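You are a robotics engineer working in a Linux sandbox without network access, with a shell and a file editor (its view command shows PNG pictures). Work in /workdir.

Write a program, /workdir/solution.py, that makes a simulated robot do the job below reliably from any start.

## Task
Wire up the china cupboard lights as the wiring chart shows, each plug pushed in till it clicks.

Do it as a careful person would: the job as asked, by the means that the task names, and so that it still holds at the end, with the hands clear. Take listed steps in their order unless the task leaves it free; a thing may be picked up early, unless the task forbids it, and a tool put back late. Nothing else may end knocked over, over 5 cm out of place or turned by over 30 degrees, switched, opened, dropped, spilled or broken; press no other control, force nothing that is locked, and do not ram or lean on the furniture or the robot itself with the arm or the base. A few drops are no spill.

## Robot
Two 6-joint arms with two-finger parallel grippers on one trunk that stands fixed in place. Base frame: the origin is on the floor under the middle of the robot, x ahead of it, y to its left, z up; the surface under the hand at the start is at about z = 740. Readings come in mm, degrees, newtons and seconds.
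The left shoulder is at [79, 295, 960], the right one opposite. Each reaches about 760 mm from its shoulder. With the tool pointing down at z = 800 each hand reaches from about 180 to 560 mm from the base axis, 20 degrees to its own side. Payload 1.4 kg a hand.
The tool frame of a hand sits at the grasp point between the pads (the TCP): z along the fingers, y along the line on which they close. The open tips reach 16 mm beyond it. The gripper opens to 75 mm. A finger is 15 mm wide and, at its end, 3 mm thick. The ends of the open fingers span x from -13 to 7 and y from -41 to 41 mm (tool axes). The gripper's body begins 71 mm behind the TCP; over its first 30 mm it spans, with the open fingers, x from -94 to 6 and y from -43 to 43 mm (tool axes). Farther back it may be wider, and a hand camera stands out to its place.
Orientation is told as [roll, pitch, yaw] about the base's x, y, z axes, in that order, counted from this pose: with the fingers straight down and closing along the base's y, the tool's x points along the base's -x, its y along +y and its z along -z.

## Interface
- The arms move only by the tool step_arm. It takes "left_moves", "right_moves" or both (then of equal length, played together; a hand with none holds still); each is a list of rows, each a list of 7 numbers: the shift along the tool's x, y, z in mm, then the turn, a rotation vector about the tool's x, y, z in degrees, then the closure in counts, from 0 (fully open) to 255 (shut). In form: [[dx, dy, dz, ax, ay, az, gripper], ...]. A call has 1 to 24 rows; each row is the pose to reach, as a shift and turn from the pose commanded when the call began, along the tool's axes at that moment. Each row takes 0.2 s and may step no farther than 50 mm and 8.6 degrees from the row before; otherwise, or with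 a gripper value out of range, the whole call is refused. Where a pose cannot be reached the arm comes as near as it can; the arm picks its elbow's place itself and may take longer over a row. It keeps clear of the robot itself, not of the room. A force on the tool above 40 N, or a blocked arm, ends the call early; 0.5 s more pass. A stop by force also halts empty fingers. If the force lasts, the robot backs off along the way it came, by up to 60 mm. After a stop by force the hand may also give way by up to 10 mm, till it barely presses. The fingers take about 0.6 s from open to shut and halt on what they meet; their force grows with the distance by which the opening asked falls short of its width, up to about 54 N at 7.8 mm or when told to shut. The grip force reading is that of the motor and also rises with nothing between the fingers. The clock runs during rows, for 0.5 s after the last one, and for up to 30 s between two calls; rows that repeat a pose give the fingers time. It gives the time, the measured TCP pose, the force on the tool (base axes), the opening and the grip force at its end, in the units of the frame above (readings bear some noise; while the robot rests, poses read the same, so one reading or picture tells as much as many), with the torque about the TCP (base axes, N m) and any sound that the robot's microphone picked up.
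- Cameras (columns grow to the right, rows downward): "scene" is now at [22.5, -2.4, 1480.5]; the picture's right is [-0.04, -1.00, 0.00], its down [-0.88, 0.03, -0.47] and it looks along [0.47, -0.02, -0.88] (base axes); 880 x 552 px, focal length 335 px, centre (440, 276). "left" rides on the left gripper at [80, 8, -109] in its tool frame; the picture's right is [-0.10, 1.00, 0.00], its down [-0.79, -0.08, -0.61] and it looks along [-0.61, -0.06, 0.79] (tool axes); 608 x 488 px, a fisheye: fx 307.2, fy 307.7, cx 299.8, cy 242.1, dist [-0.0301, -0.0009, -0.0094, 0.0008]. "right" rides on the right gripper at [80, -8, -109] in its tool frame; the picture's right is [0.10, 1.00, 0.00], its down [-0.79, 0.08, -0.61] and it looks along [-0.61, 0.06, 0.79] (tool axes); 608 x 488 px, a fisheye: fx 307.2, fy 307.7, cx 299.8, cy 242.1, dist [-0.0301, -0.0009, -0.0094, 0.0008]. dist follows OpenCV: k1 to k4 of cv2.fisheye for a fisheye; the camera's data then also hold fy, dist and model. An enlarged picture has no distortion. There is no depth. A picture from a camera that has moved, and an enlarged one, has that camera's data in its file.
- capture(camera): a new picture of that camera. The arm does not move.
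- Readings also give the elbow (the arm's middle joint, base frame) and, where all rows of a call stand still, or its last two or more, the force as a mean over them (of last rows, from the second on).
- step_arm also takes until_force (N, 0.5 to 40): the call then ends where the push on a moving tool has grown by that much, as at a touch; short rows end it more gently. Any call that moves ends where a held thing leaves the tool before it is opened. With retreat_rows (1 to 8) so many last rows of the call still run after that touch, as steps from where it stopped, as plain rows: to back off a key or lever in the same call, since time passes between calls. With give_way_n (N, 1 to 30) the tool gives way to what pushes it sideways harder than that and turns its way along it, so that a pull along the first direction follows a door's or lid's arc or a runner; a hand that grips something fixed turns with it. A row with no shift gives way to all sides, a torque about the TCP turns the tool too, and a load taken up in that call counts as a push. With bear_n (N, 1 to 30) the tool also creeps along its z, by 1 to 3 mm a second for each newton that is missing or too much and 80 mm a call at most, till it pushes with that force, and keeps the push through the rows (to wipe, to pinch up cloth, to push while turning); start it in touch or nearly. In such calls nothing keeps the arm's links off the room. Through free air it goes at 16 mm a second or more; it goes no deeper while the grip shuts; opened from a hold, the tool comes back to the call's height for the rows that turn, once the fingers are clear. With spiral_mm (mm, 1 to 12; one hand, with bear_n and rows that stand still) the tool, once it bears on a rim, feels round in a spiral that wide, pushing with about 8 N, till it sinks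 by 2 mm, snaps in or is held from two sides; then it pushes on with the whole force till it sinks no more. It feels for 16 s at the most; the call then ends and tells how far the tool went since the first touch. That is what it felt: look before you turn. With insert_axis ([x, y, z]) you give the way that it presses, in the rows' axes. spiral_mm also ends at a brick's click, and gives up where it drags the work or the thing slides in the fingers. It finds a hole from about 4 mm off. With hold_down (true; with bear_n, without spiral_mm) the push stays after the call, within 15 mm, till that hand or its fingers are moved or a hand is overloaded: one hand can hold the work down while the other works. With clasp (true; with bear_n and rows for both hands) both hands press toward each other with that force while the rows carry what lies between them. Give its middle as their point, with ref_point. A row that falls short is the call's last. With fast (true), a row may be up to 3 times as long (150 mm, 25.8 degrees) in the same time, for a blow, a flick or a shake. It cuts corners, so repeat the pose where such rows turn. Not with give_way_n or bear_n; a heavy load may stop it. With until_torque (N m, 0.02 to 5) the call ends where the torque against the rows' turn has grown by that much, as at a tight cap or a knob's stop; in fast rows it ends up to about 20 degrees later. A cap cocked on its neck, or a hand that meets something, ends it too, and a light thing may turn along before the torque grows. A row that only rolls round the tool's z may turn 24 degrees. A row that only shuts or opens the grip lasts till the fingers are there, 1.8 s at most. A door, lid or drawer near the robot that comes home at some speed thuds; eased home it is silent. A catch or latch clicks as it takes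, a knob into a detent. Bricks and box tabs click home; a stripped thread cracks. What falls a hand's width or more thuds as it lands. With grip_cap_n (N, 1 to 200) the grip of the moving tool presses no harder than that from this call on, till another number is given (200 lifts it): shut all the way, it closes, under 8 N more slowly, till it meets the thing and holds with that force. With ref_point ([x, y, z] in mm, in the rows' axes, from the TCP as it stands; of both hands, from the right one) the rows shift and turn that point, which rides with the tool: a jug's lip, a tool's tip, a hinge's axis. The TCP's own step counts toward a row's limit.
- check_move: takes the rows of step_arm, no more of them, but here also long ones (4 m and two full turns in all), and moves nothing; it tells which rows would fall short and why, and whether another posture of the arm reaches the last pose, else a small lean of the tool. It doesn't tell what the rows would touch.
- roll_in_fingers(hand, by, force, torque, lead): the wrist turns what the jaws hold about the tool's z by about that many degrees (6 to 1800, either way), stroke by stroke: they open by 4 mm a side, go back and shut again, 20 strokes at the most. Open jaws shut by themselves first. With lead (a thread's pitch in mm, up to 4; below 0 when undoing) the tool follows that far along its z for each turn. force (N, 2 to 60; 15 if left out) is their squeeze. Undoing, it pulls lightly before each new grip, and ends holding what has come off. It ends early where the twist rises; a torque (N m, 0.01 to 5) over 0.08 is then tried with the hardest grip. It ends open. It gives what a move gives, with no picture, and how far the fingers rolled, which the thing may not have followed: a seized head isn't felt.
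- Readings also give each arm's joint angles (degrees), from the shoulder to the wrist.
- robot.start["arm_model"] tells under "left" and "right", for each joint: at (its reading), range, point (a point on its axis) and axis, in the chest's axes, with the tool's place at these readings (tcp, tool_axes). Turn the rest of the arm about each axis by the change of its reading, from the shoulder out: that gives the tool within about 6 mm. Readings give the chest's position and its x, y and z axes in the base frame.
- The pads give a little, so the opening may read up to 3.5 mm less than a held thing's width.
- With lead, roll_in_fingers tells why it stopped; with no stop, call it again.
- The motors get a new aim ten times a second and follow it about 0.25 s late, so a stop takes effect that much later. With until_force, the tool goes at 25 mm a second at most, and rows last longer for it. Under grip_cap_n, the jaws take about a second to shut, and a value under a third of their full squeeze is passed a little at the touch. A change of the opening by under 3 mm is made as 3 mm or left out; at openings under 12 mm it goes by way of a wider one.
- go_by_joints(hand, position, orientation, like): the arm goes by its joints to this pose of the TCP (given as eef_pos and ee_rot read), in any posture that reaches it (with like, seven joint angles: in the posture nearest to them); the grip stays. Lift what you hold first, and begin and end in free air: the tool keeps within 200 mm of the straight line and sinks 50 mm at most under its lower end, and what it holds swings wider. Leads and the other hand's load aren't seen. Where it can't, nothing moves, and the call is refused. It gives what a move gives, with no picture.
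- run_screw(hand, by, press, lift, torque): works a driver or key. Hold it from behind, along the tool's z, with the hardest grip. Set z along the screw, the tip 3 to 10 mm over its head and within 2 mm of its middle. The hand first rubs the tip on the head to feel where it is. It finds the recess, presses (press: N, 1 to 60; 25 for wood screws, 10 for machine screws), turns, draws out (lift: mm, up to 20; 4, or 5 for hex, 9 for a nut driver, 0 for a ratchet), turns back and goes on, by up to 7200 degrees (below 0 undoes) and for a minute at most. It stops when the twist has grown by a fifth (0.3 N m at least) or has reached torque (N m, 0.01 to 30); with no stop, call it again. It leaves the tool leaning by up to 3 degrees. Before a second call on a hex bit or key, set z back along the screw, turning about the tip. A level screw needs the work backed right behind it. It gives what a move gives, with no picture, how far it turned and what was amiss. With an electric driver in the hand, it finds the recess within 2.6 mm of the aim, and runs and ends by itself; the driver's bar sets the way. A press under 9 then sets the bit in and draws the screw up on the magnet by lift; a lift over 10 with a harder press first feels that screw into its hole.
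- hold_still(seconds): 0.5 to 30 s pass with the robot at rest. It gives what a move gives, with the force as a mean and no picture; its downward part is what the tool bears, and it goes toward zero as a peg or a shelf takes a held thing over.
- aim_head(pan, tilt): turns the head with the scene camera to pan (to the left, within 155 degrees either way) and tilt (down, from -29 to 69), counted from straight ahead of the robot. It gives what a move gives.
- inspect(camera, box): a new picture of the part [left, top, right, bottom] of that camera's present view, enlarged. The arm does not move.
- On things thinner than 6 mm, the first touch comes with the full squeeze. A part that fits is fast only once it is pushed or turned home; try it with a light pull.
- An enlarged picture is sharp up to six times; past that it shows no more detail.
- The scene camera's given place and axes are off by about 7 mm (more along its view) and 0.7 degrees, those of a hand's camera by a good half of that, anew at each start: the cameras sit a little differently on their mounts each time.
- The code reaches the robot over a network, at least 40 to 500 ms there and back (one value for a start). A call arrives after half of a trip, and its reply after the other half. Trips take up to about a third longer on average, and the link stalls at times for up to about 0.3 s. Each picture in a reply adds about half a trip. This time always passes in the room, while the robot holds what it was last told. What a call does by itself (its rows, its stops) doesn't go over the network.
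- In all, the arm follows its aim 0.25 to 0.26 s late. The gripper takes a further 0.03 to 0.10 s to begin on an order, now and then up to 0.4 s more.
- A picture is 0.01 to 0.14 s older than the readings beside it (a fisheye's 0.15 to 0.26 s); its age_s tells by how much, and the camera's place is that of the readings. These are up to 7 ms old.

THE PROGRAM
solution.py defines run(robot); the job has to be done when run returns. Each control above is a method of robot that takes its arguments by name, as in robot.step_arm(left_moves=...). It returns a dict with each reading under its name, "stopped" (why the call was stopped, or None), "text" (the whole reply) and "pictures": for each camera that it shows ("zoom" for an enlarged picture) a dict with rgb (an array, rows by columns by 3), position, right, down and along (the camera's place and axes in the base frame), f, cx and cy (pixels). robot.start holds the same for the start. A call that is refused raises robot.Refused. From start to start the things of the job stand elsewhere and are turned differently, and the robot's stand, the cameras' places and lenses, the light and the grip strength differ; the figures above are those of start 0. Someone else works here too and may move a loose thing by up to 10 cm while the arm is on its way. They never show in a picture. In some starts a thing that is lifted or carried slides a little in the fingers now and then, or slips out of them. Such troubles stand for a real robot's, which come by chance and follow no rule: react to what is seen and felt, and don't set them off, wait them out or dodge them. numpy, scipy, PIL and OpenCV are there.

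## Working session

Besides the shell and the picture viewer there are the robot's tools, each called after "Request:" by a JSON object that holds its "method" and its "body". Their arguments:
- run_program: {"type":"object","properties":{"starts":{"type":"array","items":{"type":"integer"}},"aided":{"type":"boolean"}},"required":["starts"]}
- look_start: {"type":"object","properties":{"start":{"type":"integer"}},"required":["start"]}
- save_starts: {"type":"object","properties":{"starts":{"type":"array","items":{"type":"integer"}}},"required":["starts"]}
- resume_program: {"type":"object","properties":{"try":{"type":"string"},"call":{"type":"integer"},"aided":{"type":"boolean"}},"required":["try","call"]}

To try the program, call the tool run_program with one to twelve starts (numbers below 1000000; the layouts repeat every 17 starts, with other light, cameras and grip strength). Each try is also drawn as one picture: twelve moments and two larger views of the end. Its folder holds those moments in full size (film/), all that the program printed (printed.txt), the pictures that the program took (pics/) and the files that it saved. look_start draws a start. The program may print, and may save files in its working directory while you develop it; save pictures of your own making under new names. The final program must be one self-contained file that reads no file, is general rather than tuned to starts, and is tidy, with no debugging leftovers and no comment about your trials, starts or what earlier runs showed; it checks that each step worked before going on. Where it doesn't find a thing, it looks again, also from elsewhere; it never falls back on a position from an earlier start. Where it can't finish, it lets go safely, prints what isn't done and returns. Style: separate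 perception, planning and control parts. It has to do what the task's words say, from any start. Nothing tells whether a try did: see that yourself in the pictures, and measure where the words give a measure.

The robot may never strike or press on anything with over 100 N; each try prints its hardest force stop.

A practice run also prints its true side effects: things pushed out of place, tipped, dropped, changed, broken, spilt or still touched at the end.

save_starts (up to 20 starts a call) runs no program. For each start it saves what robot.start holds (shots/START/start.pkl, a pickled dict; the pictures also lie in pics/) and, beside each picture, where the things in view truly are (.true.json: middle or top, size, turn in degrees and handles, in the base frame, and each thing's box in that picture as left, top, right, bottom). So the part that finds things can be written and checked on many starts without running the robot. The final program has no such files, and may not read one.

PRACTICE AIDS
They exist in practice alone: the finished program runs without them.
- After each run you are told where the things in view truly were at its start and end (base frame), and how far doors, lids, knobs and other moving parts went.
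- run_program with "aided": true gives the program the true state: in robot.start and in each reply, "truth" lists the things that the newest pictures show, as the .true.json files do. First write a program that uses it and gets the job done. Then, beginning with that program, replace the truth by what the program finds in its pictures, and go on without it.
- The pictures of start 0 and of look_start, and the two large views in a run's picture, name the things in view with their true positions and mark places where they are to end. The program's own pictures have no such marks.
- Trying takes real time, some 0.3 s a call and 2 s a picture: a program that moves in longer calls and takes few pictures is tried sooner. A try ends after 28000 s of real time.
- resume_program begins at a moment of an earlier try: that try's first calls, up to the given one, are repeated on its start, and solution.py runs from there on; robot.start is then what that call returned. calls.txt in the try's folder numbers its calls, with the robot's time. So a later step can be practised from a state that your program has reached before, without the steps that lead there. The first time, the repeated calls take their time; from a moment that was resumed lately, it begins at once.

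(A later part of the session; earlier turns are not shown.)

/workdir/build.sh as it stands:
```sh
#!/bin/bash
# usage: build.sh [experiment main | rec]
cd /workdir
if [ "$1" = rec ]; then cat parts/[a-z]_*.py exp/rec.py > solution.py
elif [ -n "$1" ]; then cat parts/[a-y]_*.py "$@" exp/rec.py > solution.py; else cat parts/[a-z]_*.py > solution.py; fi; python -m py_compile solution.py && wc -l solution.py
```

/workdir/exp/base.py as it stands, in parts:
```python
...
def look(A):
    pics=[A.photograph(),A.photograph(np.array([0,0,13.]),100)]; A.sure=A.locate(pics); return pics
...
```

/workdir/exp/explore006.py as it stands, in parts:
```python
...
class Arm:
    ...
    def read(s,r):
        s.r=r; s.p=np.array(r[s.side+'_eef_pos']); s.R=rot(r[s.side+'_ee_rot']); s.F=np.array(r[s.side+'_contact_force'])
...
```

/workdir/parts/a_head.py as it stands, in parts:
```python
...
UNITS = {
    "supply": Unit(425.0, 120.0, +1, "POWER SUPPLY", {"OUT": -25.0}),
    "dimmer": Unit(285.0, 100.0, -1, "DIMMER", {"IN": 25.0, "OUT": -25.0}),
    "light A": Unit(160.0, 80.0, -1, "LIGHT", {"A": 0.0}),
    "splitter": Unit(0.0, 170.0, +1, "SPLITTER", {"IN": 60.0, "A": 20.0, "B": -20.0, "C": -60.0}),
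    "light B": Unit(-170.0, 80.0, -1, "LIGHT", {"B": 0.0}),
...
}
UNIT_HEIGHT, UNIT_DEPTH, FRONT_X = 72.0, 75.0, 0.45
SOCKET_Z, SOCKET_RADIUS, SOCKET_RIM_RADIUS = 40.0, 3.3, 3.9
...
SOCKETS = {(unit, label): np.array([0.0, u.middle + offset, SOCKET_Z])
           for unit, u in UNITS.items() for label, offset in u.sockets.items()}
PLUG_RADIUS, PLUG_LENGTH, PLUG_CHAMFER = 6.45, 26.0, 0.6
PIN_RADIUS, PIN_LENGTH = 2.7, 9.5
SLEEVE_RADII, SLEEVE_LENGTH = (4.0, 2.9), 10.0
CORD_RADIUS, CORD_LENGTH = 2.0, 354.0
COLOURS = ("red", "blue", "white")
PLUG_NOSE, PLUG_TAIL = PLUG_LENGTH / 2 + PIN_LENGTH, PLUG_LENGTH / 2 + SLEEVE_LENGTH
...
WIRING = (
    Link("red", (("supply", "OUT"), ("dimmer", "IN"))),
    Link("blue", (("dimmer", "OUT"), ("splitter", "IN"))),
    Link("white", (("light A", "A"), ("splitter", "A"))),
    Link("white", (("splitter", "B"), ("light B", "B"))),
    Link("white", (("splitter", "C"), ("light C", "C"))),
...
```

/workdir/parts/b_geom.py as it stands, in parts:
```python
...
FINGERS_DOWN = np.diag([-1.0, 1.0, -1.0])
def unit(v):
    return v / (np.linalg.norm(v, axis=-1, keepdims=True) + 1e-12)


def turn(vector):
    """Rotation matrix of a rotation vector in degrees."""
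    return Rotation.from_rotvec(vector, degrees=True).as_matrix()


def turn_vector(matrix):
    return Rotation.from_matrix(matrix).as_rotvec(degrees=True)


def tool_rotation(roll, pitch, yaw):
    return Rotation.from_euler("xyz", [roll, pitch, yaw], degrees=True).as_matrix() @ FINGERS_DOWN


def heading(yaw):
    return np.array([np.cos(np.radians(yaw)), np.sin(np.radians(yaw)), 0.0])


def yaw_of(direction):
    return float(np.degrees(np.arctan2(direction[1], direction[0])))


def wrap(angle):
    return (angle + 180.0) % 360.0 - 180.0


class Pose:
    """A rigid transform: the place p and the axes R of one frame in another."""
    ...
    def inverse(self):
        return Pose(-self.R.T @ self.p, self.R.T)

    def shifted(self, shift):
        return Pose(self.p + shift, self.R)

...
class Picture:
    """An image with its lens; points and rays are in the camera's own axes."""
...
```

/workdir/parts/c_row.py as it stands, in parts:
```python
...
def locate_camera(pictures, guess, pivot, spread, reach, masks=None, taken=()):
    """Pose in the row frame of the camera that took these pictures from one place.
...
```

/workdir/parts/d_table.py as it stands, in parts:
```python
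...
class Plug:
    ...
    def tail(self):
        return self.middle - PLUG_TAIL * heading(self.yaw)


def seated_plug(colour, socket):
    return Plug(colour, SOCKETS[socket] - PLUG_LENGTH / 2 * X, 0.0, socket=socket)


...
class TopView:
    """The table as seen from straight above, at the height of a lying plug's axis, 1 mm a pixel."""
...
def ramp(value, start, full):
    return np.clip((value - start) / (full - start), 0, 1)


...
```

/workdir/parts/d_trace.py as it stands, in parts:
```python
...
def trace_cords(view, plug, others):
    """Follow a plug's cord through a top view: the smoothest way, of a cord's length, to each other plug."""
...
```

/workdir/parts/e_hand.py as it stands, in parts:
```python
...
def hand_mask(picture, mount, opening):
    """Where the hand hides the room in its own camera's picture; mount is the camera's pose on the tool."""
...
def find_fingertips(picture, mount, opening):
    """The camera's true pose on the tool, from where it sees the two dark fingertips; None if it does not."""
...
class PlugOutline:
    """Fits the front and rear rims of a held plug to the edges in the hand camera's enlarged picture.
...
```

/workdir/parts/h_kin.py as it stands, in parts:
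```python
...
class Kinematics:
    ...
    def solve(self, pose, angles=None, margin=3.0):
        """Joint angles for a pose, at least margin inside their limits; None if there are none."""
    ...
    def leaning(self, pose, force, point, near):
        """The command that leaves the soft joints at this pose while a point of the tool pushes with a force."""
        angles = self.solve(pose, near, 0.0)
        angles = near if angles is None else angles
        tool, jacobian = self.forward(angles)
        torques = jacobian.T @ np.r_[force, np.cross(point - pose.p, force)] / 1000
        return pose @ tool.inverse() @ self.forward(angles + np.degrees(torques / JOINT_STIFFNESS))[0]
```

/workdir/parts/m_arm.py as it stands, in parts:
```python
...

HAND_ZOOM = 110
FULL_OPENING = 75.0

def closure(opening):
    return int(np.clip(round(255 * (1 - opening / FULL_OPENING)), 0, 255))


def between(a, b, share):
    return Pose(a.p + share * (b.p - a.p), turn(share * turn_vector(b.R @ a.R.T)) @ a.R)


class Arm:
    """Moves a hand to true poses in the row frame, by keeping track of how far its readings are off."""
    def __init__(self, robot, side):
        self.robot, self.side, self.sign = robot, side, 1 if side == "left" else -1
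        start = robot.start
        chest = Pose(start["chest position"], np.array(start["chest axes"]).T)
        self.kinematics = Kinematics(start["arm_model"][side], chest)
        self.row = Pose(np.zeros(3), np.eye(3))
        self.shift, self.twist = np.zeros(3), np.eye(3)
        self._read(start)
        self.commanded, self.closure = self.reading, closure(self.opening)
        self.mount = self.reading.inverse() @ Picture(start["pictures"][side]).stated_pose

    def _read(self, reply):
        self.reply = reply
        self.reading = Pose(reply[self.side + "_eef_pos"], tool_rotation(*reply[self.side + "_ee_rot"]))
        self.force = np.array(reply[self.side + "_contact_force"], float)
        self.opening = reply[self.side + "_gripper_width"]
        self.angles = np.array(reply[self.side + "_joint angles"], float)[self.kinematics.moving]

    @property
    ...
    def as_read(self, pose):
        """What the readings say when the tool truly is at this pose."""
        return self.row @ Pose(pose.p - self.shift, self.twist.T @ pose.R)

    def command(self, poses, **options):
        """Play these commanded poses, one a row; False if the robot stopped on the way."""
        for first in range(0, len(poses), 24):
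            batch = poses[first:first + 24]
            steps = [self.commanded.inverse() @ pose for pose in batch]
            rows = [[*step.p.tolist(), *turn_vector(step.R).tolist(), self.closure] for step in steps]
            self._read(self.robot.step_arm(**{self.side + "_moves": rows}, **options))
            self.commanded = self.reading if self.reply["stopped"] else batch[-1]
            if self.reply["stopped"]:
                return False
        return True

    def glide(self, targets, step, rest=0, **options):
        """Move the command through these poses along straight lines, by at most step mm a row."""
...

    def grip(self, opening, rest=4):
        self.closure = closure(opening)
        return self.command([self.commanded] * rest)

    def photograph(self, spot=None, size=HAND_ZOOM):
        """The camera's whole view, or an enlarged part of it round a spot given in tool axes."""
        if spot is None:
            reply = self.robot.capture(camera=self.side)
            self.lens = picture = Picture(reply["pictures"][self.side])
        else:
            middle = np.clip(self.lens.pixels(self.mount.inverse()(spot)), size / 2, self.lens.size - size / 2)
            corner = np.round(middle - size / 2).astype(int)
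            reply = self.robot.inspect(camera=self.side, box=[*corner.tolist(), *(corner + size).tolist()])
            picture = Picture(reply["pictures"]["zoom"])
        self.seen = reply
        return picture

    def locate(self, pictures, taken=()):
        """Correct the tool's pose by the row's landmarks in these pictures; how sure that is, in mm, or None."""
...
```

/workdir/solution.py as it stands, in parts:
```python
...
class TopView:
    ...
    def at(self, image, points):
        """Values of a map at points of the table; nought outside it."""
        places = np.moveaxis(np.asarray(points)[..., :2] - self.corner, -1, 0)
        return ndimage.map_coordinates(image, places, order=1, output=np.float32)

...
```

```bash
cd /workdir; cat > parts/g_survey.py <<'EOF'


# ======================================================================================
# Perception: the whole table, as the head camera shows it
# ======================================================================================

SURVEY_LOW, SURVEY_HIGH = (-340, -490), (20, 570)
UNTRACED = 120.0


@dataclass(eq=False)
class Lead:
    plugs: tuple
    cord: Cord

    @property
    def colour(self):
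        return self.plugs[0].colour

    @property
    def sockets(self):
        return {plug.socket for plug in self.plugs if plug.socket}

    def mate(self, plug):
        return self.plugs[plug is self.plugs[0]]


class Survey:
    """The leads, each with its two plugs; filled tells the colour of the plug that was put in each socket."""

    def __init__(self, pictures, camera, filled, earlier=None):
        self.view = TopView(pictures, camera, SURVEY_LOW, SURVEY_HIGH)
        self.plugs, self.leads = [], []
        for colour in COLOURS:
            count = sum(link.colour == colour for link in WIRING)
            seated = [seated_plug(colour, socket) for socket in filled if filled[socket] == colour]
            plugs = (seated + self.view.plugs(colour))[:2 * count + 1]
            leads = self._pair(plugs, earlier.leads if earlier else [])
            self.leads += sorted(leads, key=lambda lead: lead.cord.cost - UNTRACED * len(lead.sockets))[:count]
            self.plugs += plugs

    def _pair(self, plugs, earlier):
        """Match plugs in twos by their cords; two that were a lead before and have not moved are likely to be one."""
        cords = {}
        for plug in plugs if len(plugs) > 1 else ():
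            others = [other for other in plugs if other is not plug]
            for other, cord in zip(others, trace_cords(self.view, plug, others)):
                pair = frozenset((plug, other))
                cords[pair] = min(cords.get(pair, cord), cord, key=lambda c: c.cost)

        def cost(pair):
            unmoved = any(all(min(np.linalg.norm(new.middle - old.middle) for new in pair) < 15 for old in lead.plugs)
                          for lead in earlier)
            return min(cords[pair].cost, UNTRACED / 3 if unmoved else UNTRACED)

        def best(rest):
            if not rest:
                return 0.0, []
            total, leads = best(rest[1:])
            options = [(total + 0.9 * UNTRACED * rest[0].score, leads)]
            for other in rest[1:]:
                pair = frozenset((rest[0], other))
                total, leads = best([plug for plug in rest if plug not in pair])
                options.append((total + cost(pair), leads + [Lead((rest[0], other), cords[pair])]))
            return min(options, key=lambda option: option[0])

        return best(plugs)[1]
EOF
cat > parts/i_plan.py <<'EOF'


# ======================================================================================
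# Planning: grasps, and room for the hand
# ======================================================================================

WORK_PITCH = -30.0  # the fingers lean toward the units, so that the gripper's body and camera both stay clear
LEVEL = Pose(np.zeros(3), tool_rotation(0, WORK_PITCH, 0))  # the tool, in axes that are level when it plugs in
TIP_DROP = 17.0  # from the TCP down to the lowest corner of a finger
USUAL_HOLD = np.array([9.0, 0.0, PLUG_RADIUS - TIP_DROP, 0.0, 0.0])  # a held plug's state, in the level axes
HOVER = 70.0
FINGER_EDGE = [(10, -57, 26), (8, -10, 8), (6.5, 16, 3), (-5.5, 16, 3), (-20, -2.5, 6), (-30, -17.5, 11),
               (-45, -34, 17), (-60, -47, 23), (-84, -56, 26)]  # x, z and thickness round a finger's outline

Grip = namedtuple("Grip", "pitch swing cost")  # swing: the hand's yaw less the plug's
PLUGGING_GRIPS = [Grip(WORK_PITCH, swing, cost) for swing, cost in ((0, 0), (12, 8), (-12, 8), (24, 20), (-24, 20))]
TURNING_GRIPS = [Grip(pitch, swing, 10 + swing / 12 + (pitch - WORK_PITCH) / 3)
                 for swing in (0, 180) for pitch in (WORK_PITCH, -15.0, 0.0) if (pitch, swing) != (WORK_PITCH, 0)]


def grasp_pose(middle, yaw, grip):
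    """The tool's pose with its fingertips on the table, either side of a plug that lies there."""
    pad = 2 + 3.5 * grip.pitch / WORK_PITCH
    place = middle - (USUAL_HOLD[0] - 5.5) * heading(yaw) - pad * heading(yaw + grip.swing)
    return Pose([*place[:2], TIP_DROP], tool_rotation(0, grip.pitch, yaw + grip.swing))


def tip_in_tool(state):
    """The pose of a held plug's pin tip on the tool, x along the plug."""
    R = turn(state[4] * Z) @ turn(-state[3] * Y)
    return LEVEL.inverse() @ Pose(state[:3] + PLUG_NOSE * R[:, 0], R)


def plugging_pose(socket, state, gap):
    """The tool's pose that puts a held plug's tip straight in front of a socket."""
    return Pose(SOCKETS[socket] - gap * X, np.eye(3)) @ tip_in_tool(state).inverse()


@lru_cache(maxsize=None)
def hand_points(opening):
    edge = np.vstack([np.linspace(a, b, 6) for a, b in zip(FINGER_EDGE, FINGER_EDGE[1:])])
    fingers = [(x, side * (opening / 2 + share * thick), z) for x, z, thick in edge for side in (-1, 1) for share in (0, 1)]
    palm = itertools.product(np.linspace(-96, 12, 6), np.linspace(-52, 52, 5), (-62, -110))
    camera = itertools.product((35, 60, 85, 105), (-35, 0, 35), (-88, -130))
    return np.array([*fingers, *palm, *camera])


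def clearance(pose, opening, filled=()):
    """The least distance from the hand to the units and to the plugs in these sockets."""
    points = pose(hand_points(opening))
    boxes = [((0, u.middle - u.width / 2, 0), (UNIT_DEPTH, u.middle + u.width / 2, UNIT_HEIGHT)) for u in UNITS.values()]
    boxes += [((6, u.middle - 32, 0), (UNIT_DEPTH, u.middle + 32, LAMP_HEIGHT)) for u in UNITS.values() if u.name == "LIGHT"]
    boxes += [(SOCKETS[s] - [PLUG_LENGTH + SLEEVE_LENGTH, PLUG_RADIUS, PLUG_RADIUS], SOCKETS[s] + [0, PLUG_RADIUS, PLUG_RADIUS])
              for s in filled]
    low, high = np.array(boxes, float).transpose(1, 0, 2)[:, :, None]
    return float(np.linalg.norm(np.maximum(np.maximum(low - points, points - high), 0), axis=2).min())


def finger_clutter(view, plug, grip, opening):
    """How much of other plugs and cords lies where the fingers come down and close, from 0 to 1."""
    along, aside = np.meshgrid(np.arange(-14.0, 7), np.arange(9.5, opening / 2 + 5))
    ahead = heading(plug.yaw)
    strips = [view.at(view.things, plug.middle + along[..., None] * ahead + side * aside[..., None] * np.cross(Z, ahead))
              for side in (-1, 1)]
    return min(1.0, sum(strip.sum() for strip in strips) / 120)


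def choose_opening(view, plug, grip):
    """The opening to come down with, and the clutter that it meets."""
    needed = PLUG_LENGTH * abs(np.sin(np.radians(grip.swing)))
    options = [(finger_clutter(view, plug, grip, opening + needed), opening + needed) for opening in (30, 25, 21)]
    clutter, opening = min(options, key=lambda option: option[0] - 0.008 * option[1])
    return round(opening), clutter


# ======================================================================================
# Planning: which plug goes where next
# ======================================================================================

TETHER = 275.0  # how far the tails of one lead may be taken apart
Move = namedtuple("Move", "arm plug grip socket spot")  # with a spot (a Plug), it is only laid down there


class Planner:
    def __init__(self, arms):
        self.arms, self.setbacks = arms, []

    @lru_cache(maxsize=None)
    def arms_for(self, socket):
        return [arm for arm in self.arms if all(arm.reaches(plugging_pose(socket, USUAL_HOLD, gap).shifted(rise * Z))
                                                for gap, rise in ((-PIN_LENGTH, 0), (35, 25)))]

    def can_grasp(self, arm, plug, grip, filled):
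        pose = grasp_pose(plug.middle, plug.yaw, grip)
        return (all(clearance(pose.shifted(rise * Z), 30, filled) > 3 for rise in np.linspace(0, HOVER, 8))
                and arm.reaches(pose) and arm.reaches(pose.shifted(HOVER * Z)))

    def wishes(self, survey):
        """Which plugs could go into which sockets next, each as (cost, lead, plug, socket)."""
        begun = [lead for lead in survey.leads if len(lead.sockets) == 1]
        for lead in begun:
            link = next(link for link in WIRING if lead.sockets <= set(link.sockets))
            plug = next(plug for plug in lead.plugs if not plug.socket)
            yield -200.0, lead, plug, next(socket for socket in link.sockets if socket not in lead.sockets)
        filled = {plug.socket for plug in survey.plugs}
        for colour in COLOURS:
            links = [link for link in WIRING if link.colour == colour and not filled & set(link.sockets)]
            leads = sorted((lead for lead in survey.leads if lead.colour == colour and not lead.sockets),
                           key=lambda lead: -sum(plug.middle[1] for plug in lead.plugs))
            for link, lead in zip(links, leads):
                from_left = sorted(lead.plugs, key=lambda plug: -plug.middle[1])
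                cover = self.covering(survey, lead, link)
                for plug, socket in zip(from_left, link.sockets):
                    drag = np.linalg.norm(lead.mate(plug).tail - seated_plug(colour, socket).tail)
                    yield cover + 0.15 * max(0.0, drag - 150), lead, plug, socket

    @staticmethod
    def covering(survey, lead, link):
        """The cost of the loose plugs that this lead will lie across once it is plugged in."""
        left, right = (seated_plug(link.colour, socket).tail[:2] for socket in link.sockets)
        back = np.array([0.74 * np.sqrt(CORD_LENGTH ** 2 - (left[1] - right[1]) ** 2) * 0.85, 0.0])
        t = np.linspace(0, 1, 40)[:, None]
        loop = left + t * t * (3 - 2 * t) * (right - left) - 3 * t * (1 - t) * back
        gaps = [np.linalg.norm(loop - plug.middle[:2], axis=1).min()
                for plug in survey.plugs if not plug.socket and plug not in lead.plugs]
        return float(sum(25 * ramp(-gap, -40, -15) for gap in gaps))

    def next_move(self, survey):
        filled = [plug.socket for plug in survey.plugs if plug.socket]
        options = []
        for cost, lead, plug, socket in self.wishes(survey):
            for arm, grip in itertools.product(self.arms, PLUGGING_GRIPS + TURNING_GRIPS):
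                direct = grip in PLUGGING_GRIPS and arm in self.arms_for(socket)
                tried = sum(15 + 25 * (arm is move.arm and grip == move.grip) for move in self.setbacks
                            if np.linalg.norm(move.plug.middle - plug.middle) < 20)
                options.append((cost + grip.cost + 45 * (not direct) + tried
                                + 40 * choose_opening(survey.view, plug, grip)[1], direct, lead, arm, plug, grip, socket))
        for _, direct, lead, arm, plug, grip, socket in sorted(options, key=lambda option: option[0]):
            if self.can_grasp(arm, plug, grip, filled):
                spot = None if direct else self.spot(survey, lead, plug, arm, grip, socket)
                if direct or spot:
                    return Move(arm, plug, grip, socket, spot)
        return None

    def spot(self, survey, lead, plug, arm, grip, socket):
        """A clear place where this arm can lay the plug so that an arm that reaches the socket can take it."""
        view, mate = survey.view, lead.mate(plug)
        blocked = ((view.things > 0.4) | (view.table == 0)).astype(np.uint8)
        own = np.round(np.vstack([lead.cord.path, plug.middle[:2] + 10 * heading(plug.yaw)[:2]]) - view.corner)
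        for a, b in zip(own[:-1].astype(int), own[:-1].astype(int)):
            cv2.circle(blocked, (int(a[1]), int(a[0])), 5, 0, -1)
        room = ndimage.distance_transform_edt(1 - blocked)
        filled = [other.socket for other in survey.plugs if other.socket]
        grip = grip._replace(swing=180 * round(grip.swing / 180))
        options = []
        for x, y, yaw in itertools.product(range(-170, -60, 15), range(-400, 481, 15), (0, 20, -20, 45, -45, 70, -70)):
            spot = Plug(plug.colour, np.array([x, y, PLUG_RADIUS]), yaw)
            span = np.linalg.norm(spot.tail - mate.tail)
            if (mate.socket and span > TETHER) or np.linalg.norm(spot.tail - SOCKETS[socket]) > 350:
                continue
            free = view.at(room, spot.middle + np.arange(-20, 21, 10)[:, None] * heading(yaw)).min()
            options.append((abs(yaw) / 2 + 2 * max(0.0, 28 - free) + 0.03 * abs(y - SOCKETS[socket][1])
                            + 0.1 * max(0.0, span - 150) + 0.1 * abs(x + 100), spot))
        known = {}
        for _, spot in sorted(options, key=lambda option: option[0]):
            key = (spot.middle[0] // 30, spot.middle[1] // 30, spot.yaw)
            if known.get(key, True):
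                known[key] = (self.can_grasp(arm, spot, grip, filled) and
                              any(all(self.can_grasp(taker, spot, PLUGGING_GRIPS[k], filled) for k in (1, 2))
                                  for taker in self.arms_for(socket)))
                if known[key]:
                    return spot
        return None
EOF
sed -i 's/UNIT_HEIGHT, UNIT_DEPTH, FRONT_X = 72.0, 75.0, 0.45/UNIT_HEIGHT, LAMP_HEIGHT, UNIT_DEPTH, FRONT_X = 70.0, 82.0, 75.0, 0.45/' parts/a_head.py
python - <<'EOF'
s=open('/workdir/parts/m_arm.py').read()
s=s.replace('''    def command(self, poses''','''    def reaches(self, pose):
        return self.kinematics.solve(self.as_read(pose), margin=4.0) is not None

    def command(self, poses''')
s=s.replace('''        self.mount = self.reading.inverse() @ Picture(start["pictures"][side]).stated_pose
''','''        self.lens = Picture(start["pictures"][side])
        self.mount = self.reading.inverse() @ self.lens.stated_pose
''')
s=s.replace("self.lens = picture = Picture","picture = Picture")
s=s.replace('''        self.opening = reply[self.side + "_gripper_width"]
''','''        self.opening = reply[self.side + "_gripper_width"]
        self.snapped = self.snapped or any(word in str(reply.get("heard")) for word in ("snap", "click"))
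''')
s=s.replace('''        self.shift, self.twist = np.zeros(3), np.eye(3)
''','''        self.shift, self.twist, self.snapped = np.zeros(3), np.eye(3), False
''')
s=s.replace('''    def grip(self''','''    def nudge(self, target, step=3.0):
        """Change the command by what the tool still lacks of a near pose, which leaves the joints' lag out of it."""
        lacking = self.as_read(target)
        self.glide([Pose(self.commanded.p + lacking.p - self.reading.p,
                         lacking.R @ self.reading.R.T @ self.commanded.R)], step, rest=1)

    def lean(self, anchor, tip, forces):
        """From the command that just holds the tool still, push along the row's x with each force in turn."""
        return self.command([self.kinematics.leaning(anchor, force * self.row.R[:, 0], anchor(tip), self.angles)
                             for force in forces])

    def park(self):
        self.glide([Pose(PARK * [1, self.sign, 1], FINGERS_DOWN)], 45.0)

    def grip(self''')
s=s.replace("HAND_ZOOM = 110\n","HAND_ZOOM = 100\nPARK = np.array([230.0, 490.0, 980.0])  # beside the table and out of the head camera's view, in the base frame\n")
open('/workdir/parts/m_arm.py','w').write(s)
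EOF
cat > parts/n_skill.py <<'EOF'


# ======================================================================================
# Control: taking, carrying and plugging in
# ======================================================================================

CARRY_HEIGHTS = (75.0, 110.0)
CARRY_X = -75.0
MOST_PUSH = 33
HELD_WIDTHS = (10.0, 12.8)


class Setback(Exception):
    """A step did not work; the job goes on from a fresh look."""


class Hand:
    """What one arm does with plugs."""

    def __init__(self, arm, filled):
        self.arm, self.filled, self.calibrated = arm, filled, False
        self.colour, self.state = None, USUAL_HOLD

    def calibrate(self):
        """Find the camera's true place on the tool, with the open fingertips in front of the plain table."""
        arm, places = self.arm, []
        arm.closure = 0
        for y in (220, 180, 140, 100, 60, 20):
            arm.move(Pose([-190, arm.row.inverse()(arm.sign * y * Y)[1], 110], tool_rotation(0, -15, 0)), step=45)
            found = find_fingertips(arm.photograph(10 * Z, 230), arm.mount, arm.opening)
            if found:
                places.append(found.p)
            if len(places) > 1 and np.sort(np.linalg.norm(places - np.median(places, axis=0), axis=1))[1] < 1.0:
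                break
        if places:
            arm.mount = Pose(np.median(places, axis=0), arm.mount.R)
        print(arm.side, "mount", np.array(places))
        self.calibrated = True

    def travel(self, target, step):
        """Rise, cross at the lowest height that clears everything, and come down to a pose."""
        arm, start = self.arm, self.arm.pose
        for height in CARRY_HEIGHTS:
            ends = [Pose([min(pose.p[0], CARRY_X), pose.p[1], max(pose.p[2], height)], pose.R) for pose in (start, target)]
            if all(clearance(between(*ends, share), 30, self.filled) > 12 for share in np.linspace(0, 1, 15)):
                break
        if not (arm.move(*ends, step=step) or arm.move(ends[1], step=step)) or not arm.move(target, step=12, rest=1):
            raise Setback("the hand did not get there")

    def find_plug(self, expected, reach):
        """Look for a loose plug with the hand's camera, near where it is expected."""
        arm = self.arm
        picture = arm.photograph()
        sure = arm.locate([picture], self.filled)
        middle = np.round(expected.middle[:2]).astype(int)
        view = TopView([picture], arm.camera, middle - 80, middle + 80, [hand_mask(picture, arm.mount, arm.opening + 1.5)])
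        near = [plug for plug in view.plugs(expected.colour) if abs(wrap(plug.yaw - expected.yaw)) < 20
                and np.linalg.norm(plug.middle - expected.middle) < (reach if sure else reach + 12)]
        if not near:
            raise Setback(f"the {expected.colour} plug is not where it was")
        plug = max(near, key=lambda plug: plug.score)
        print("  see", plug.middle - expected.middle, round(plug.score, 2), sure and round(sure, 1), arm.shift, turn_vector(arm.twist))
        return plug, view

    def touch_down(self, pose):
        """Sink to a pose with the fingertips on the table, and on until they feel it."""
        arm = self.arm
        arm.move(pose.shifted(9 * Z), step=8)
        aim = pose.shifted((pose.p - arm.pose.p) * [0.6, 0.6, 0])
        for depth in (2.5, 5.0, 7.5):
            arm.glide([arm.as_read(aim.shifted(-depth * Z))], 3.0, rest=1)
            if arm.reading.p[2] - arm.commanded.p[2] > 2.8:
                break
        print("  down", depth, arm.pose.p - pose.p, arm.force)

    def take(self, plug, grip):
        arm = self.arm
        if not self.calibrated:
            self.calibrate()
        arm.closure = closure(34)
        self.travel(grasp_pose(plug.middle, plug.yaw, grip).shifted(HOVER * Z), step=45)
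        plug, view = self.find_plug(plug, 14)
        opening, clutter = choose_opening(view, plug, grip)
        arm.closure = closure(opening)
        print("  opening", opening, "clutter", round(clutter, 2))
        arm.move(grasp_pose(plug.middle, plug.yaw, grip).shifted(22 * Z), step=12, rest=1)
        plug, view = self.find_plug(plug, 10)
        self.touch_down(grasp_pose(plug.middle, plug.yaw, grip))
        arm.grip(0, rest=5)
        self.colour, self.state = plug.colour, USUAL_HOLD
        if not HELD_WIDTHS[0] < arm.opening < HELD_WIDTHS[1]:
            raise Setback(f"the fingers closed to {arm.opening} mm, which is not one plug")

    def check_grip(self):
        if self.arm.opening < HELD_WIDTHS[0] - 2:
            raise Setback("the plug has slipped out")

    def sight_tip(self, socket):
        """Measure the held plug and the row; gives the pose of the pin's tip, from the socket."""
        arm = self.arm
        self.check_grip()
        pictures = [arm.photograph(), arm.photograph(LEVEL.inverse()(self.state[:3]))]
        if arm.locate(pictures, self.filled) is None:
            raise Setback("the labels round the socket are not seen")
        fit = PlugOutline(pictures[1], LEVEL @ arm.mount, self.colour).fit(self.state)
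        if fit.support < 0.4:
            raise Setback("the plug is not seen between the fingers")
        self.state = fit.state
        tip = (arm.pose @ tip_in_tool(self.state)).shifted(-SOCKETS[socket])
        print("  tip", tip.p, turn_vector(tip.R), "state", self.state, round(fit.support, 2))
        return tip

    def line_up(self, socket):
        """Bring the pin's tip to just in front of the socket, straight."""
        for gap in (10, 4, 4, 4, 4, 4):
            tip = self.sight_tip(socket)
            if clearance(plugging_pose(socket, self.state, -PIN_LENGTH), 12) < 1 or abs(self.state[3]) > 14:
                raise Setback("the plug sits badly in the fingers")
            if tip.p[0] > -7 and np.linalg.norm(tip.p[1:]) < 1.1 and np.linalg.norm(turn_vector(tip.R)[1:]) < 2:
                break
            self.arm.nudge(plugging_pose(socket, self.state, gap))
        return tip

    def depth_in(self, socket):
        """How deep the pin is in the socket, by the line of sight to its tip; None if it is beside the hole."""
        tip = self.sight_tip(socket).p
        ray = unit(tip + SOCKETS[socket] - self.arm.camera.p)
        on_axis = tip - ray * tip[2] / ray[2]
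        return on_axis[0] if abs(on_axis[1]) < 1.2 and abs(tip[2]) < 1.8 and on_axis[0] > -1 else None

    def plug_in(self, socket):
        arm = self.arm
        self.travel(plugging_pose(socket, self.state, 24), step=20)
        for _ in range(4):
            tip = self.line_up(socket)
            pin, arm.snapped = tip_in_tool(self.state).p, False
            anchor = arm.commanded.shifted(arm.row.R @ ((1.5 - tip.p[0]) * X - 0.6 * tip.p * [0, 1, 1]))
            arm.glide([anchor], 2.0)
            force = 5
            arm.lean(anchor, pin, [1, 2, 3, 4, 5, 5])
            entered = arm.snapped or self.depth_in(socket) is not None
            while entered and not arm.snapped and force < MOST_PUSH and not arm.reply["stopped"]:
                arm.lean(anchor, pin, force + np.array([1, 2, 3, 4, 4]))
                force += 4
            print("  push", force, arm.snapped, arm.force, arm.reply["stopped"])
            seat = anchor.shifted(arm.row.R[:, 0] * (PIN_LENGTH - 1.5))
            if arm.snapped:
                arm.lean(seat, pin, np.arange(force - 2, 0, -2))
                return
            arm.lean(anchor, pin, np.arange(force - 2, 0, -2))
            self.draw_out(anchor, pin)
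        raise Setback("the plug did not click in")

    def draw_out(self, anchor, pin):
        """Pull straight back, harder step by step, until the pin is out of the socket."""
        arm = self.arm
        back, start = anchor.shifted(-12 * arm.row.R[:, 0]), arm.pose.p[0]
        arm.glide([back], 4.0)
        for force in range(2, MOST_PUSH, 2):
            if arm.pose(pin)[0] < -4:
                break
            arm.lean(back, pin, [-force])
        arm.glide([back], 10.0, rest=1)

    def lay_down(self, spot, grip):
        pose = grasp_pose(spot.middle, spot.yaw, grip._replace(swing=180 * round(grip.swing / 180)))
        self.travel(pose.shifted(30 * Z), step=20)
        self.check_grip()
        self.arm.locate([self.arm.photograph()], self.filled)
        self.touch_down(pose)

    def let_go(self):
        """Open a little, rise clear and park."""
        arm = self.arm
        if arm.closure > closure(20):
            arm.grip(24)
        self.colour, pose = None, arm.pose
        arm.move(pose.shifted([-6, 0, 25]), Pose([min(pose.p[0] - 10, -50), pose.p[1], max(pose.p[2], 130)], pose.R), step=20)
        arm.park()

    def give_up(self):
        """After a setback: put what is held on the table, straight below, and leave."""
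        arm = self.arm
        if self.colour and arm.opening > 3 and arm.pose.p[2] > TIP_DROP + 8:
            pose = arm.pose
            below = Pose([min(pose.p[0], CARRY_X - 20), pose.p[1], TIP_DROP], pose.R)
            arm.move(Pose([*below.p[:2], pose.p[2]], pose.R), step=10)
            self.touch_down(below)
        self.let_go()
EOF
cat > parts/z_job.py <<'EOF'


# ======================================================================================
# Control: the job
# ======================================================================================

ROW_SEARCH = np.array([520.0, -70.0, 740.0])  # the middle of the space, in the base frame, in which the row is sought
MOST_MOVES = 40


class Head:
    """Looks the table over with the scene camera."""

    def __init__(self, robot):
        self.robot, self.row, self.camera = robot, Pose(ROW_SEARCH, np.eye(3)), None
        robot.aim_head(pan=0, tilt=60)
        self.lens = Picture(robot.capture(camera="scene")["pictures"]["scene"])

    def photograph(self):
        """Three enlarged strips that cover the table and the units' fronts."""
        camera = self.camera or self.row.inverse() @ self.lens.stated_pose
        margin, pictures = 0 if self.camera else 70, []
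        edges = np.linspace(SURVEY_LOW[1] - margin, SURVEY_HIGH[1] + margin, 4)
        for right, left in zip(edges, edges[1:]):
            corners = [(x, y, z) for x, z in ((SURVEY_LOW[0] + 20, 0), (margin, UNIT_HEIGHT + 10)) for y in (right - 10, left + 10)]
            pixels = self.lens.pixels(camera.inverse()(corners))
            box = np.r_[np.maximum(pixels.min(axis=0), 0), np.minimum(pixels.max(axis=0), self.lens.size)]
            pictures.append(Picture(self.robot.inspect(camera="scene", box=box.astype(int).tolist())["pictures"]["zoom"]))
        return pictures

    def survey(self, filled, earlier):
        pictures = self.photograph()
        stated = pictures[0].stated_pose
        guess = self.row.inverse() @ stated
        found = locate_camera(pictures, guess, guess.p, [60, 120, 15, 0.6, 0.6, 3], (200, 110), taken=filled)
        if found is None:
            raise Setback("the row of units is not seen")
        if self.camera is None:
            row = stated @ found[0].inverse()
            self.row = Pose([*row.p[:2], (row.p[2] + 2 * ROW_SEARCH[2]) / 3], turn(yaw_of(row.R[:, 0]) * Z))
        self.camera = found[0]
        return Survey(pictures, self.camera, filled, earlier)


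def run(robot):
    filled = {}
    arms = [Arm(robot, side) for side in ("left", "right")]
    hands = {arm: Hand(arm, filled) for arm in arms}
    for arm in arms:
        arm.park()
    head, planner, survey = Head(robot), Planner(arms), None
    for _ in range(MOST_MOVES):
        survey = head.survey(filled, survey)
        for arm in arms:
            arm.row = head.row
        print("SURVEY", getattr(robot, "n", 0), [(l.colour[0], round(l.cord.cost), *[p.socket[1] if p.socket else (*p.middle[:2].round().astype(int).tolist(), int(p.yaw)) for p in l.plugs]) for l in survey.leads if len(l.sockets) < 2 or l.cord.cost > 40])
        move = planner.next_move(survey)
        if move is None or len(planner.setbacks) > 4:
            break
        print("MOVE", move.arm.side, move.plug.colour, move.plug.middle[:2], move.grip[:2], move.socket, move.spot and (move.spot.middle[:2], move.spot.yaw))
        hand = hands[move.arm]
        try:
            hand.take(move.plug, move.grip)
            if move.spot:
                hand.lay_down(move.spot, move.grip)
            else:
                hand.plug_in(move.socket)
                filled[move.socket] = move.plug.colour
            hand.let_go()
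        except Setback as setback:
            print("SETBACK", getattr(robot, "n", 0), setback)
            planner.setbacks.append(move)
            hand.give_up()
    print("END", len(filled), "setbacks", len(planner.setbacks))
EOF
./build.sh rec
```

```text
1397 solution.py
```

Request:
{"method": "run_program", "body": {"starts": [0,4]}}

```text
start 0: the program ran to its end; ended at 451 s after 274 calls; force stops 0; side effects: none; picture: runs/014_start0/film.png
truly, at the start (base frame, mm): red lead middle [344.0, 139.0, 742.0]; red plug middle [421.0, 177.0, 746.0], turned -80.0 degrees; red plug middle [429.0, 128.0, 746.0], turned -81.0 degrees; blue lead middle [335.0, -81.0, 743.0]; blue plug middle [426.0, -100.0, 746.0], turned -116.0 degrees; blue plug middle [392.0, -137.0, 746.0], turned -116.0 degrees; white lead middle [304.0, 330.0, 742.0]; white plug middle [369.0, 388.0, 746.0], turned -65.0 degrees; white plug middle [390.0, 342.0, 746.0], turned -65.0 degrees; white lead middle [343.0, -4.0, 745.0]; white plug middle [424.0, 23.0, 746.0], turned -88.0 degrees; white plug middle [428.0, -29.0, 746.0], turned -91.0 degrees; white lead middle [279.0, -296.0, 742.0]; white plug middle [365.0, -291.0, 746.0], turned -103.0 degrees; white plug middle [354.0, -340.0, 746.0], turned -103.0 degrees
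truly, at the end (base frame, mm): red lead middle [347.0, 146.0, 742.0]; red plug middle [427.0, 178.0, 747.0], turned -81.0 degrees; red plug middle [428.0, 146.0, 746.0], turned -76.0 degrees; blue lead middle [423.0, 187.0, 771.0]; blue plug middle [471.0, 270.0, 780.0], turned -90.0 degrees; blue plug middle [470.0, 71.0, 780.0], turned -92.0 degrees; white lead middle [304.0, 330.0, 742.0]; white plug middle [369.0, 388.0, 746.0], turned -65.0 degrees; white plug middle [390.0, 342.0, 746.0], turned -65.0 degrees; white lead middle [374.0, 149.0, 748.0]; white plug middle [420.0, 123.0, 749.0], turned -148.0 degrees; white plug middle [414.0, 32.0, 747.0], turned -157.0 degrees; white lead middle [363.0, -118.0, 750.0]; white plug middle [471.0, -50.0, 780.0], turned -89.0 degrees; white plug middle [428.0, -216.0, 748.0], turned -98.0 degrees
2.6  6.6] [ 0.8 -1.8 -2.4]
  opening 25 clutter 0.03
  see [ 1.1 -0.   0. ] 0.89 0.9 [ 8.1 -1.8  6.6] [ 0.7 -1.7 -2.3]
  down 5.0 [ 0.8 -0.9 -0.1] [-2.5 -0.7  6.4]
  tip [-34.1   0.3  -0.4] [-0.1  1.1 -0.1] state [ 3.8  0.2 -9.9 -0.7  0.1] 0.8
SETBACK 190 the plug sits badly in the fingers
  down 5.0 [0.8 0.1 0. ] [-3.7 -0.4  6.6]
SURVEY 200 [('r', 11, (-56, 168, 10), (-56, 136, 14)), ('w', 6, (-115, 378, 26), (-93, 333, 26)), ('w', 7, (-87, -274, -14), (-88, -301, 2)), ('w', 8, (-62, 112, -66), (-69, 22, -66))]
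MOVE left white [-62.  112.1] (-30.0, 0) ('splitter', 'B') None
  see [-1.2 -2.5  0. ] 0.86 0.7 [ 11.4   4.1 -10.5] [ 4.4  2.9 -2.4]
  opening 21 clutter 0.17
SETBACK 205 the white plug is not where it was
SURVEY 210 [('r', 11, (-56, 168, 10), (-57, 136, 14)), ('w', 6, (-115, 378, 26), (-93, 333, 26)), ('w', 7, (-87, -274, -14), (-88, -301, 2)), ('w', 8, (-62, 112, -66), (-69, 22, -66))]
MOVE right white [ -87.2 -274. ] (-30.0, 0) ('splitter', 'C') None
  see [1. 0. 0.] 0.94 0.7 [ 8.8 -2.8  6.4] [ 0.8 -2.1 -2.4]
  opening 30 clutter 0.02
  see [ 0.1 -0.2  0. ] 0.92 0.9 [ 9.  -2.9  6.3] [ 0.8 -2.1 -2.2]
  down 5.0 [ 0.3  0.6 -0.6] [-3.2 -1.1  6. ]
  tip [-30.1   1.2  -1.7] [ 0.   0.9 -0.1] state [  4.6   0.2 -10.   -0.7   0.1] 0.81
  tip [-10.4   1.8   1.2] [ 0.2 -0.2  0.2] state [ 4.6  0.2 -9.9 -0.5  0.1] 0.81
  tip [-4.   1.1 -0.1] [ 0.1 -0.3  0.3] state [  4.6   0.2 -10.   -0.4   0.1] 0.8
  tip [-3.7 -0.6  0.5] [-0.   0.   0.1] state [ 4.5  0.2 -9.9 -0.5  0.1] 0.79
  tip [1.1 0.  0.6] [-0.2  0.1  0.1] state [ 4.6  0.2 -9.9 -0.2  0.1] 0.65
  push 25 True [-24.4  -0.8  -1.7] None
SURVEY 248 [('r', 11, (-56, 168, 10), (-57, 136, 14)), ('w', 10, 'C', (-97, -233, -70)), ('w', 6, (-115, 378, 26), (-93, 333, 26)), ('w', 8, (-62, 112, -66), (-69, 22, -66))]
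MOVE right white [ -97.3 -233.4] (-30.0, 0) ('light C', 'C') None
  see [ 0.2 -1.3  0. ] 0.95 1.2 [ 9.  -4.5  4. ] [ 0.2 -3.5 -1.8]
  opening 30 clutter 0.0
  see [ 0.  -0.9  0. ] 0.93 None [ 9.  -4.5  4. ] [ 0.2 -3.5 -1.8]
  down 5.0 [-0.3 -0.1 -0.6] [ 0.  -0.2  1.7]
  tip [-31.6   4.3   0.6] [ 0.7  2.4 -0.2] state [ 4.8  0.2 -9.7 -0.2  0.2] 0.83
  tip [-9.7  1.3  1. ] [ 0.1 -0.3  0. ] state [ 4.5  0.2 -9.6 -0.1  0.2] 0.81
SETBACK 264 the plug sits badly in the fingers
  down 5.0 [ 0.8 -0.1 -0.8] [-2.1 -0.5  5.7]
SURVEY 274 [('r', 11, (-56, 168, 10), (-57, 136, 14)), ('w', 9, 'C', (-54, -226, -6)), ('w', 7, (-115, 378, 26), (-93, 333, 26)), ('w', 8, (-62, 112, -66), (-69, 22, -66))]
END 3 setbacks 5

start 4: the program crashed; ended at 103 s after 67 calls; force stops 0; side effects: cl lead b is still touched; picture: runs/014_start4/film.png
truly, at the start (base frame, mm): red lead middle [374.0, 127.0, 744.0]; red plug middle [460.0, 134.0, 746.0], turned -102.0 degrees; red plug middle [450.0, 84.0, 747.0], turned -104.0 degrees; blue lead middle [388.0, -229.0, 742.0]; blue plug middle [473.0, -243.0, 746.0], turned -116.0 degrees; blue plug middle [452.0, -288.0, 746.0], turned -116.0 degrees; white lead middle [296.0, 284.0, 742.0]; white plug middle [373.0, 322.0, 746.0], turned -81.0 degrees; white plug middle [381.0, 273.0, 746.0], turned -81.0 degrees; white lead middle [390.0, 25.0, 742.0]; white plug middle [475.0, 34.0, 746.0], turned -100.0 degrees; white plug middle [466.0, -14.0, 746.0], turned -101.0 degrees; white lead middle [397.0, -371.0, 742.0]; white plug middle [484.0, -366.0, 746.0], turned -104.0 degrees; white plug middle [472.0, -414.0, 746.0], turned -103.0 degrees
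truly, at the end (base frame, mm): red lead middle [374.0, 127.0, 744.0]; red plug middle [460.0, 134.0, 746.0], turned -102.0 degrees; red plug middle [450.0, 84.0, 747.0], turned -104.0 degrees; blue lead middle [388.0, -229.0, 742.0]; blue plug middle [473.0, -243.0, 746.0], turned -116.0 degrees; blue plug middle [452.0, -288.0, 746.0], turned -116.0 degrees; white lead middle [296.0, 284.0, 742.0]; white plug middle [373.0, 322.0, 746.0], turned -81.0 degrees; white plug middle [381.0, 273.0, 746.0], turned -81.0 degrees; white lead middle [390.0, 25.0, 742.0]; white plug middle [475.0, 34.0, 746.0], turned -100.0 degrees; white plug middle [466.0, -14.0, 746.0], turned -101.0 degrees; white lead middle [424.0, -372.0, 751.0]; white plug middle [484.0, -365.0, 747.0], turned -105.0 degrees; white plug middle [520.0, -390.0, 779.0], turned -91.0 degrees
y in the fingers
  down 5.0 [ 0.1 -0.7 -0.7] [-1.2 -0.1  1.6]
SURVEY 38 [('r', 7, (-74, 224, -12), (-84, 174, -14)), ('b', 6, (-82, -198, -26), (-61, -153, -26)), ('w', 7, (-50, -276, -14), (-92, -299, 0)), ('w', 7, (-160, 412, 10), (-152, 363, 10)), ('w', 10, (-68, 76, -10), (-58, 124, -10))]
MOVE right white [ -91.6 -299.3] (-30.0, 0) ('light C', 'C') None
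  see [1.  0.3 0. ] 0.95 0.7 [-4.3 -1.8 -1.1] [-0.8 -2.5  1.5]
  opening 30 clutter 0.0
  see [ 0.9 -0.   0. ] 0.94 0.7 [-4.2 -1.6 -1.3] [-0.8 -2.5  1.5]
  down 5.0 [-0.2 -0.9 -0.5] [-1.1  0.6  3.1]
  tip [-31.2  -1.2  -0.6] [ 0.1  1.1 -0.1] state [ 5.4  0.2 -9.3 -0.7 -0.2] 0.9
  tip [-8.6 -0.   3. ] [-0.  -0.4  0. ] state [ 5.5  0.2 -9.4 -0.4 -0.3] 0.89
  tip [-3.2  0.6 -0.4] [ 0.1 -0.3  0.1] state [ 5.4  0.2 -9.4 -0.4 -0.3] 0.9
  tip [2.2 0.2 0.4] [-0.2 -2.9 -0.4] state [ 5.5  0.2 -9.2  2.4 -0.4] 0.9
  push 25 True [ 1.   0.8 -4.1] stopped in row 5 (right hand): the arm was blocked; the commanded pose is now the measured one
Traceback (most recent call last):
  File "solution.py", line 1397, in run
    _run(Tape(robot))
    ~~~~^^^^^^^^^^^^^
  File "solution.py", line 1349, in run
    hand.plug_in(move.socket)
    ~~~~~~~~~~~~^^^^^^^^^^^^^
  File "solution.py", line 1241, in plug_in
    arm.lean(seat, pin, np.arange(force - 2, 0, -2))
    ~~~~~~~~^^^^^^^^^^^^^^^^^^^^^^^^^^^^^^^^^^^^^^^^
  File "solution.py", line 1061, in lean
    return self.command([self.kinematics.leaning(anchor, force * self.row.R[:, 0], anchor(tip), self.angles)
           ~~~~~~~~~~~~^^^^^^^^^^^^^^^^^^^^^^^^^^^^^^^^^^^^^^^^^^^^^^^^^^^^^^^^^^^^^^^^^^^^^^^^^^^^^^^^^^^^^
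  File "solution.py", line 1029, in command
    self._read(self.robot.step_arm(**{self.side + "_moves": rows}, **options))
               ~~~~~~~~~~~~~~~~~~~^^^^^^^^^^^^^^^^^^^^^^^^^^^^^^^^^^^^^^^^^^^
  File "solution.py", line 1393, in call
    r=getattr(s.robot,name)(**kw); s.put((name,kw,_pack(r))); return r
Refused: row 1 steps farther than a row can; nothing moved
```

```bash
cd /workdir; grep -v "  see\|  opening\|  down" runs/014_start0/printed.txt | head -48 | cut -c1-220; head -8 runs/014_start4/printed.txt | cut -c1-200
```

```text
SURVEY 7 [('r', 10, (-62, 167, 10), (-54, 118, 10)), ('b', 9, (-58, -110, -26), (-92, -147, -26)), ('w', 6, (-115, 378, 26), (-93, 333, 26)), ('w', 7, (-129, -350, -14), (-118, -301, -12)), ('w', 9, (-55, -39, 0), (-59, 
MOVE left blue [ -91.7 -147.1] (-30.0, 0) ('splitter', 'IN') None
left mount [[  81.9    6.4 -113.6]
 [  82.1    6.4 -113.7]]
  tip [-33.4  -7.7   2. ] [-0.9  1.2 -0.1] state [  9.5  -0.3 -12.5   0.5   0.1] 0.9
  tip [-9.7 -2.1 -1. ] [-0.6  0.3 -0.1] state [  9.4  -0.3 -12.5   0.5   0.1] 0.91
  tip [-3.1 -0.6  1. ] [-0.2  0.  -0.1] state [  9.3  -0.3 -12.3   0.7   0.2] 0.85
  tip [-2.7  0.2  1. ] [-0.1 -0.1  0.1] state [  9.2  -0.3 -12.4   0.7   0.2] 0.85
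  tip [ 4.   0.1 -0.1] [0.1 1.8 0.3] state [  8.6  -0.3 -12.2  -2.    0.2] 0.87
  push 17 True [-13.8   0.7  -2.1] None
SURVEY 46 [('r', 10, (-54, 118, 10), (-62, 167, 10)), ('b', 16, 'IN', (-78, -76, -46)), ('w', 7, (-115, 378, 26), (-93, 333, 26)), ('w', 7, (-129, -350, -14), (-118, -301, -12)), ('w', 14, (-49, -32, -30), (-55, 18, -36)
MOVE left blue [-78.1 -76. ] (-30.0, 0) ('dimmer', 'OUT') None
  tip [-31.6 -16.7   1.4] [-3.3  3.7  0.1] state [  9.   -0.3 -12.6  -0.    0.2] 0.91
  tip [-14.6  -5.3  -1.8] [-0.9  1.3 -0.1] state [  8.6  -0.3 -12.3  -0.2   0.3] 0.9
  tip [-1.9  1.6  0.3] [ 0.6 -0.8 -0.1] state [  8.9  -0.3 -12.4   0.1   0.1] 0.85
  tip [-2.2  1.7  0.3] [ 0.3 -0.7  0. ] state [  8.8  -0.3 -12.3   0.2   0.1] 0.84
  tip [-4.1  1.4  0.5] [0.2 0.2 0. ] state [  8.8  -0.3 -12.4   0.2   0.1] 0.83
  tip [-1.5  1.   1.5] [ 0.1 -0.3  0.1] state [  9.   -0.3 -12.5   0.3   0.2] 0.87
  tip [ 3.5  0.  -0.1] [-0.2 -0.2  0.2] state [  8.6  -0.3 -12.4  -0.5   0.2] 0.94
  push 17 True [-12.8   1.4  -4.3] None
SURVEY 88 [('r', 11, (-56, 168, 10), (-56, 136, 14)), ('w', 6, (-115, 378, 26), (-93, 333, 26)), ('w', 7, (-129, -350, -14), (-118, -301, -12)), ('w', 8, (-62, 112, -66), (-69, 22, -66))]
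MOVE right white [-129.1 -350. ] (-30.0, 0) ('light C', 'C') None
right mount [[  79.8   -9.8 -104.3]
 [  79.8   -9.8 -104.3]]
  tip [-33.3   0.4  -0.4] [-0.1  1.6  0.1] state [ 3.4  0.4 -9.7 -0.8  0.3] 0.83
SETBACK 105 the plug sits badly in the fingers
SURVEY 114 [('r', 11, (-56, 168, 10), (-56, 136, 14)), ('w', 6, (-71, -302, 14), (-106, -294, -16)), ('w', 6, (-115, 378, 26), (-93, 333, 26)), ('w', 8, (-62, 112, -66), (-69, 22, -66))]
MOVE right white [ -70.7 -302.1] (-30.0, 0) ('light C', 'C') None
  tip [-17.    2.2 -12. ] [-0.3  9.7  2.8] state [ 19.2   1.7 -17.6  -9.4   2.6] 0.52
  tip [-9.  -0.4 -1.1] [0.3 1.3 0.5] state [ 19.4   1.7 -17.8 -10.7   2.9] 0.55
  tip [4.8 0.4 0.4] [ 0.  -1.5  1.6] state [ 28.1   2.3 -21.5  -9.2   4.5] 0.52
  tip [ 1.7  0.2 -1.2] [-0.1 -2.2  0.7] state [ 31.4   2.6 -22.9  -7.2   5.5] 0.53
  tip [-6.8  0.5 -2.6] [-0.3  0.4  0.8] state [ 31.4   2.8 -23.1  -7.7   6.1] 0.51
  tip [-8.4  0.8  2.1] [-0.2  1.3  0.1] state [ 26.3   2.6 -20.5  -8.7   6.2] 0.54
  tip [45.5  2.1 33.2] [ 0.3 -8.3 -0.8] state [ 28.5   2.7 -21.8  -8.8   5.9] 0.57
  push 5 False [ 1.4 -0.1 -0.9] None
  tip [-5.3  0.6  0.4] [0.1 0.  0.2] state [ 25.9   2.6 -20.3  -9.    6.5] 0.47
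  tip [36.6  2.2 32.4] [ 0.6 -7.9 -0.5] state [ 26.4   2.5 -20.7  -9.1   5.7] 0.55
  push 5 False [ 0.1  0.3 -0.5] None
  tip [-12.8   0.3   0.8] [ 0.1 -1.3  0.2] state [ 24.1   2.6 -19.   -7.7   6.6] 0.52
  tip [-17.9   1.9   6.8] [-0.  -2.1  1.1] state [ 15.9   2.6 -14.7  -6.1   7.5] 0.51
  tip [-5.6  2.7 -2.8] [-0.4 12.8  2.3] state [ 15.4   2.5 -12.7 -19.    9.4] 0.49
SETBACK 167 the plug sits badly in the fingers
SURVEY 177 [('r', 11, (-56, 168, 10), (-56, 136, 14)), ('w', 7, (-115, 378, 26), (-93, 333, 26)), ('w', 7, (-88, -274, -14), (-102, -296, -2)), ('w', 8, (-62, 112, -66), (-69, 22, -66))]
MOVE right white [-101.9 -295.8] (-30.0, 0) ('light C', 'C') None
  tip [-34.1   0.3  -0.4] [-0.1  1.1 -0.1] state [ 3.8  0.2 -9.9 -0.7  0.1] 0.8
SETBACK 190 the plug sits badly in the fingers
SURVEY 200 [('r', 11, (-56, 168, 10), (-56, 136, 14)), ('w', 6, (-115, 378, 26), (-93, 333, 26)), ('w', 7, (-87, -274, -14), (-88, -301, 2)), ('w', 8, (-62, 112, -66), (-69, 22, -66))]
SURVEY 7 [('r', 6, (-74, 224, -12), (-84, 174, -14)), ('b', 6, (-82, -198, -26), (-60, -153, -26)), ('w', 6, (-50, -276, -14), (-62, -324, -14)), ('w', 7, (-160, 412, 10), (-152, 363, 10)), ('w', 10, 
MOVE right white [ -61.7 -324.2] (-30.0, 0) ('light C', 'C') None
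right mount [[  78.5   -7.9 -110. ]
 [  77.2   -6.7 -106.5]
 [  77.2   -6.8 -106.5]]
  see [ 1.4 -0.1  0. ] 0.93 1.1 [-4.8 -2.4 -0.6] [-0.8 -2.2  1.5]
  opening 30 clutter 0.0
  see [ 1.9 -0.9  0. ] 0.94 None [-4.8 -2.4 -0.6] [-0.8 -2.2  1.5]
```

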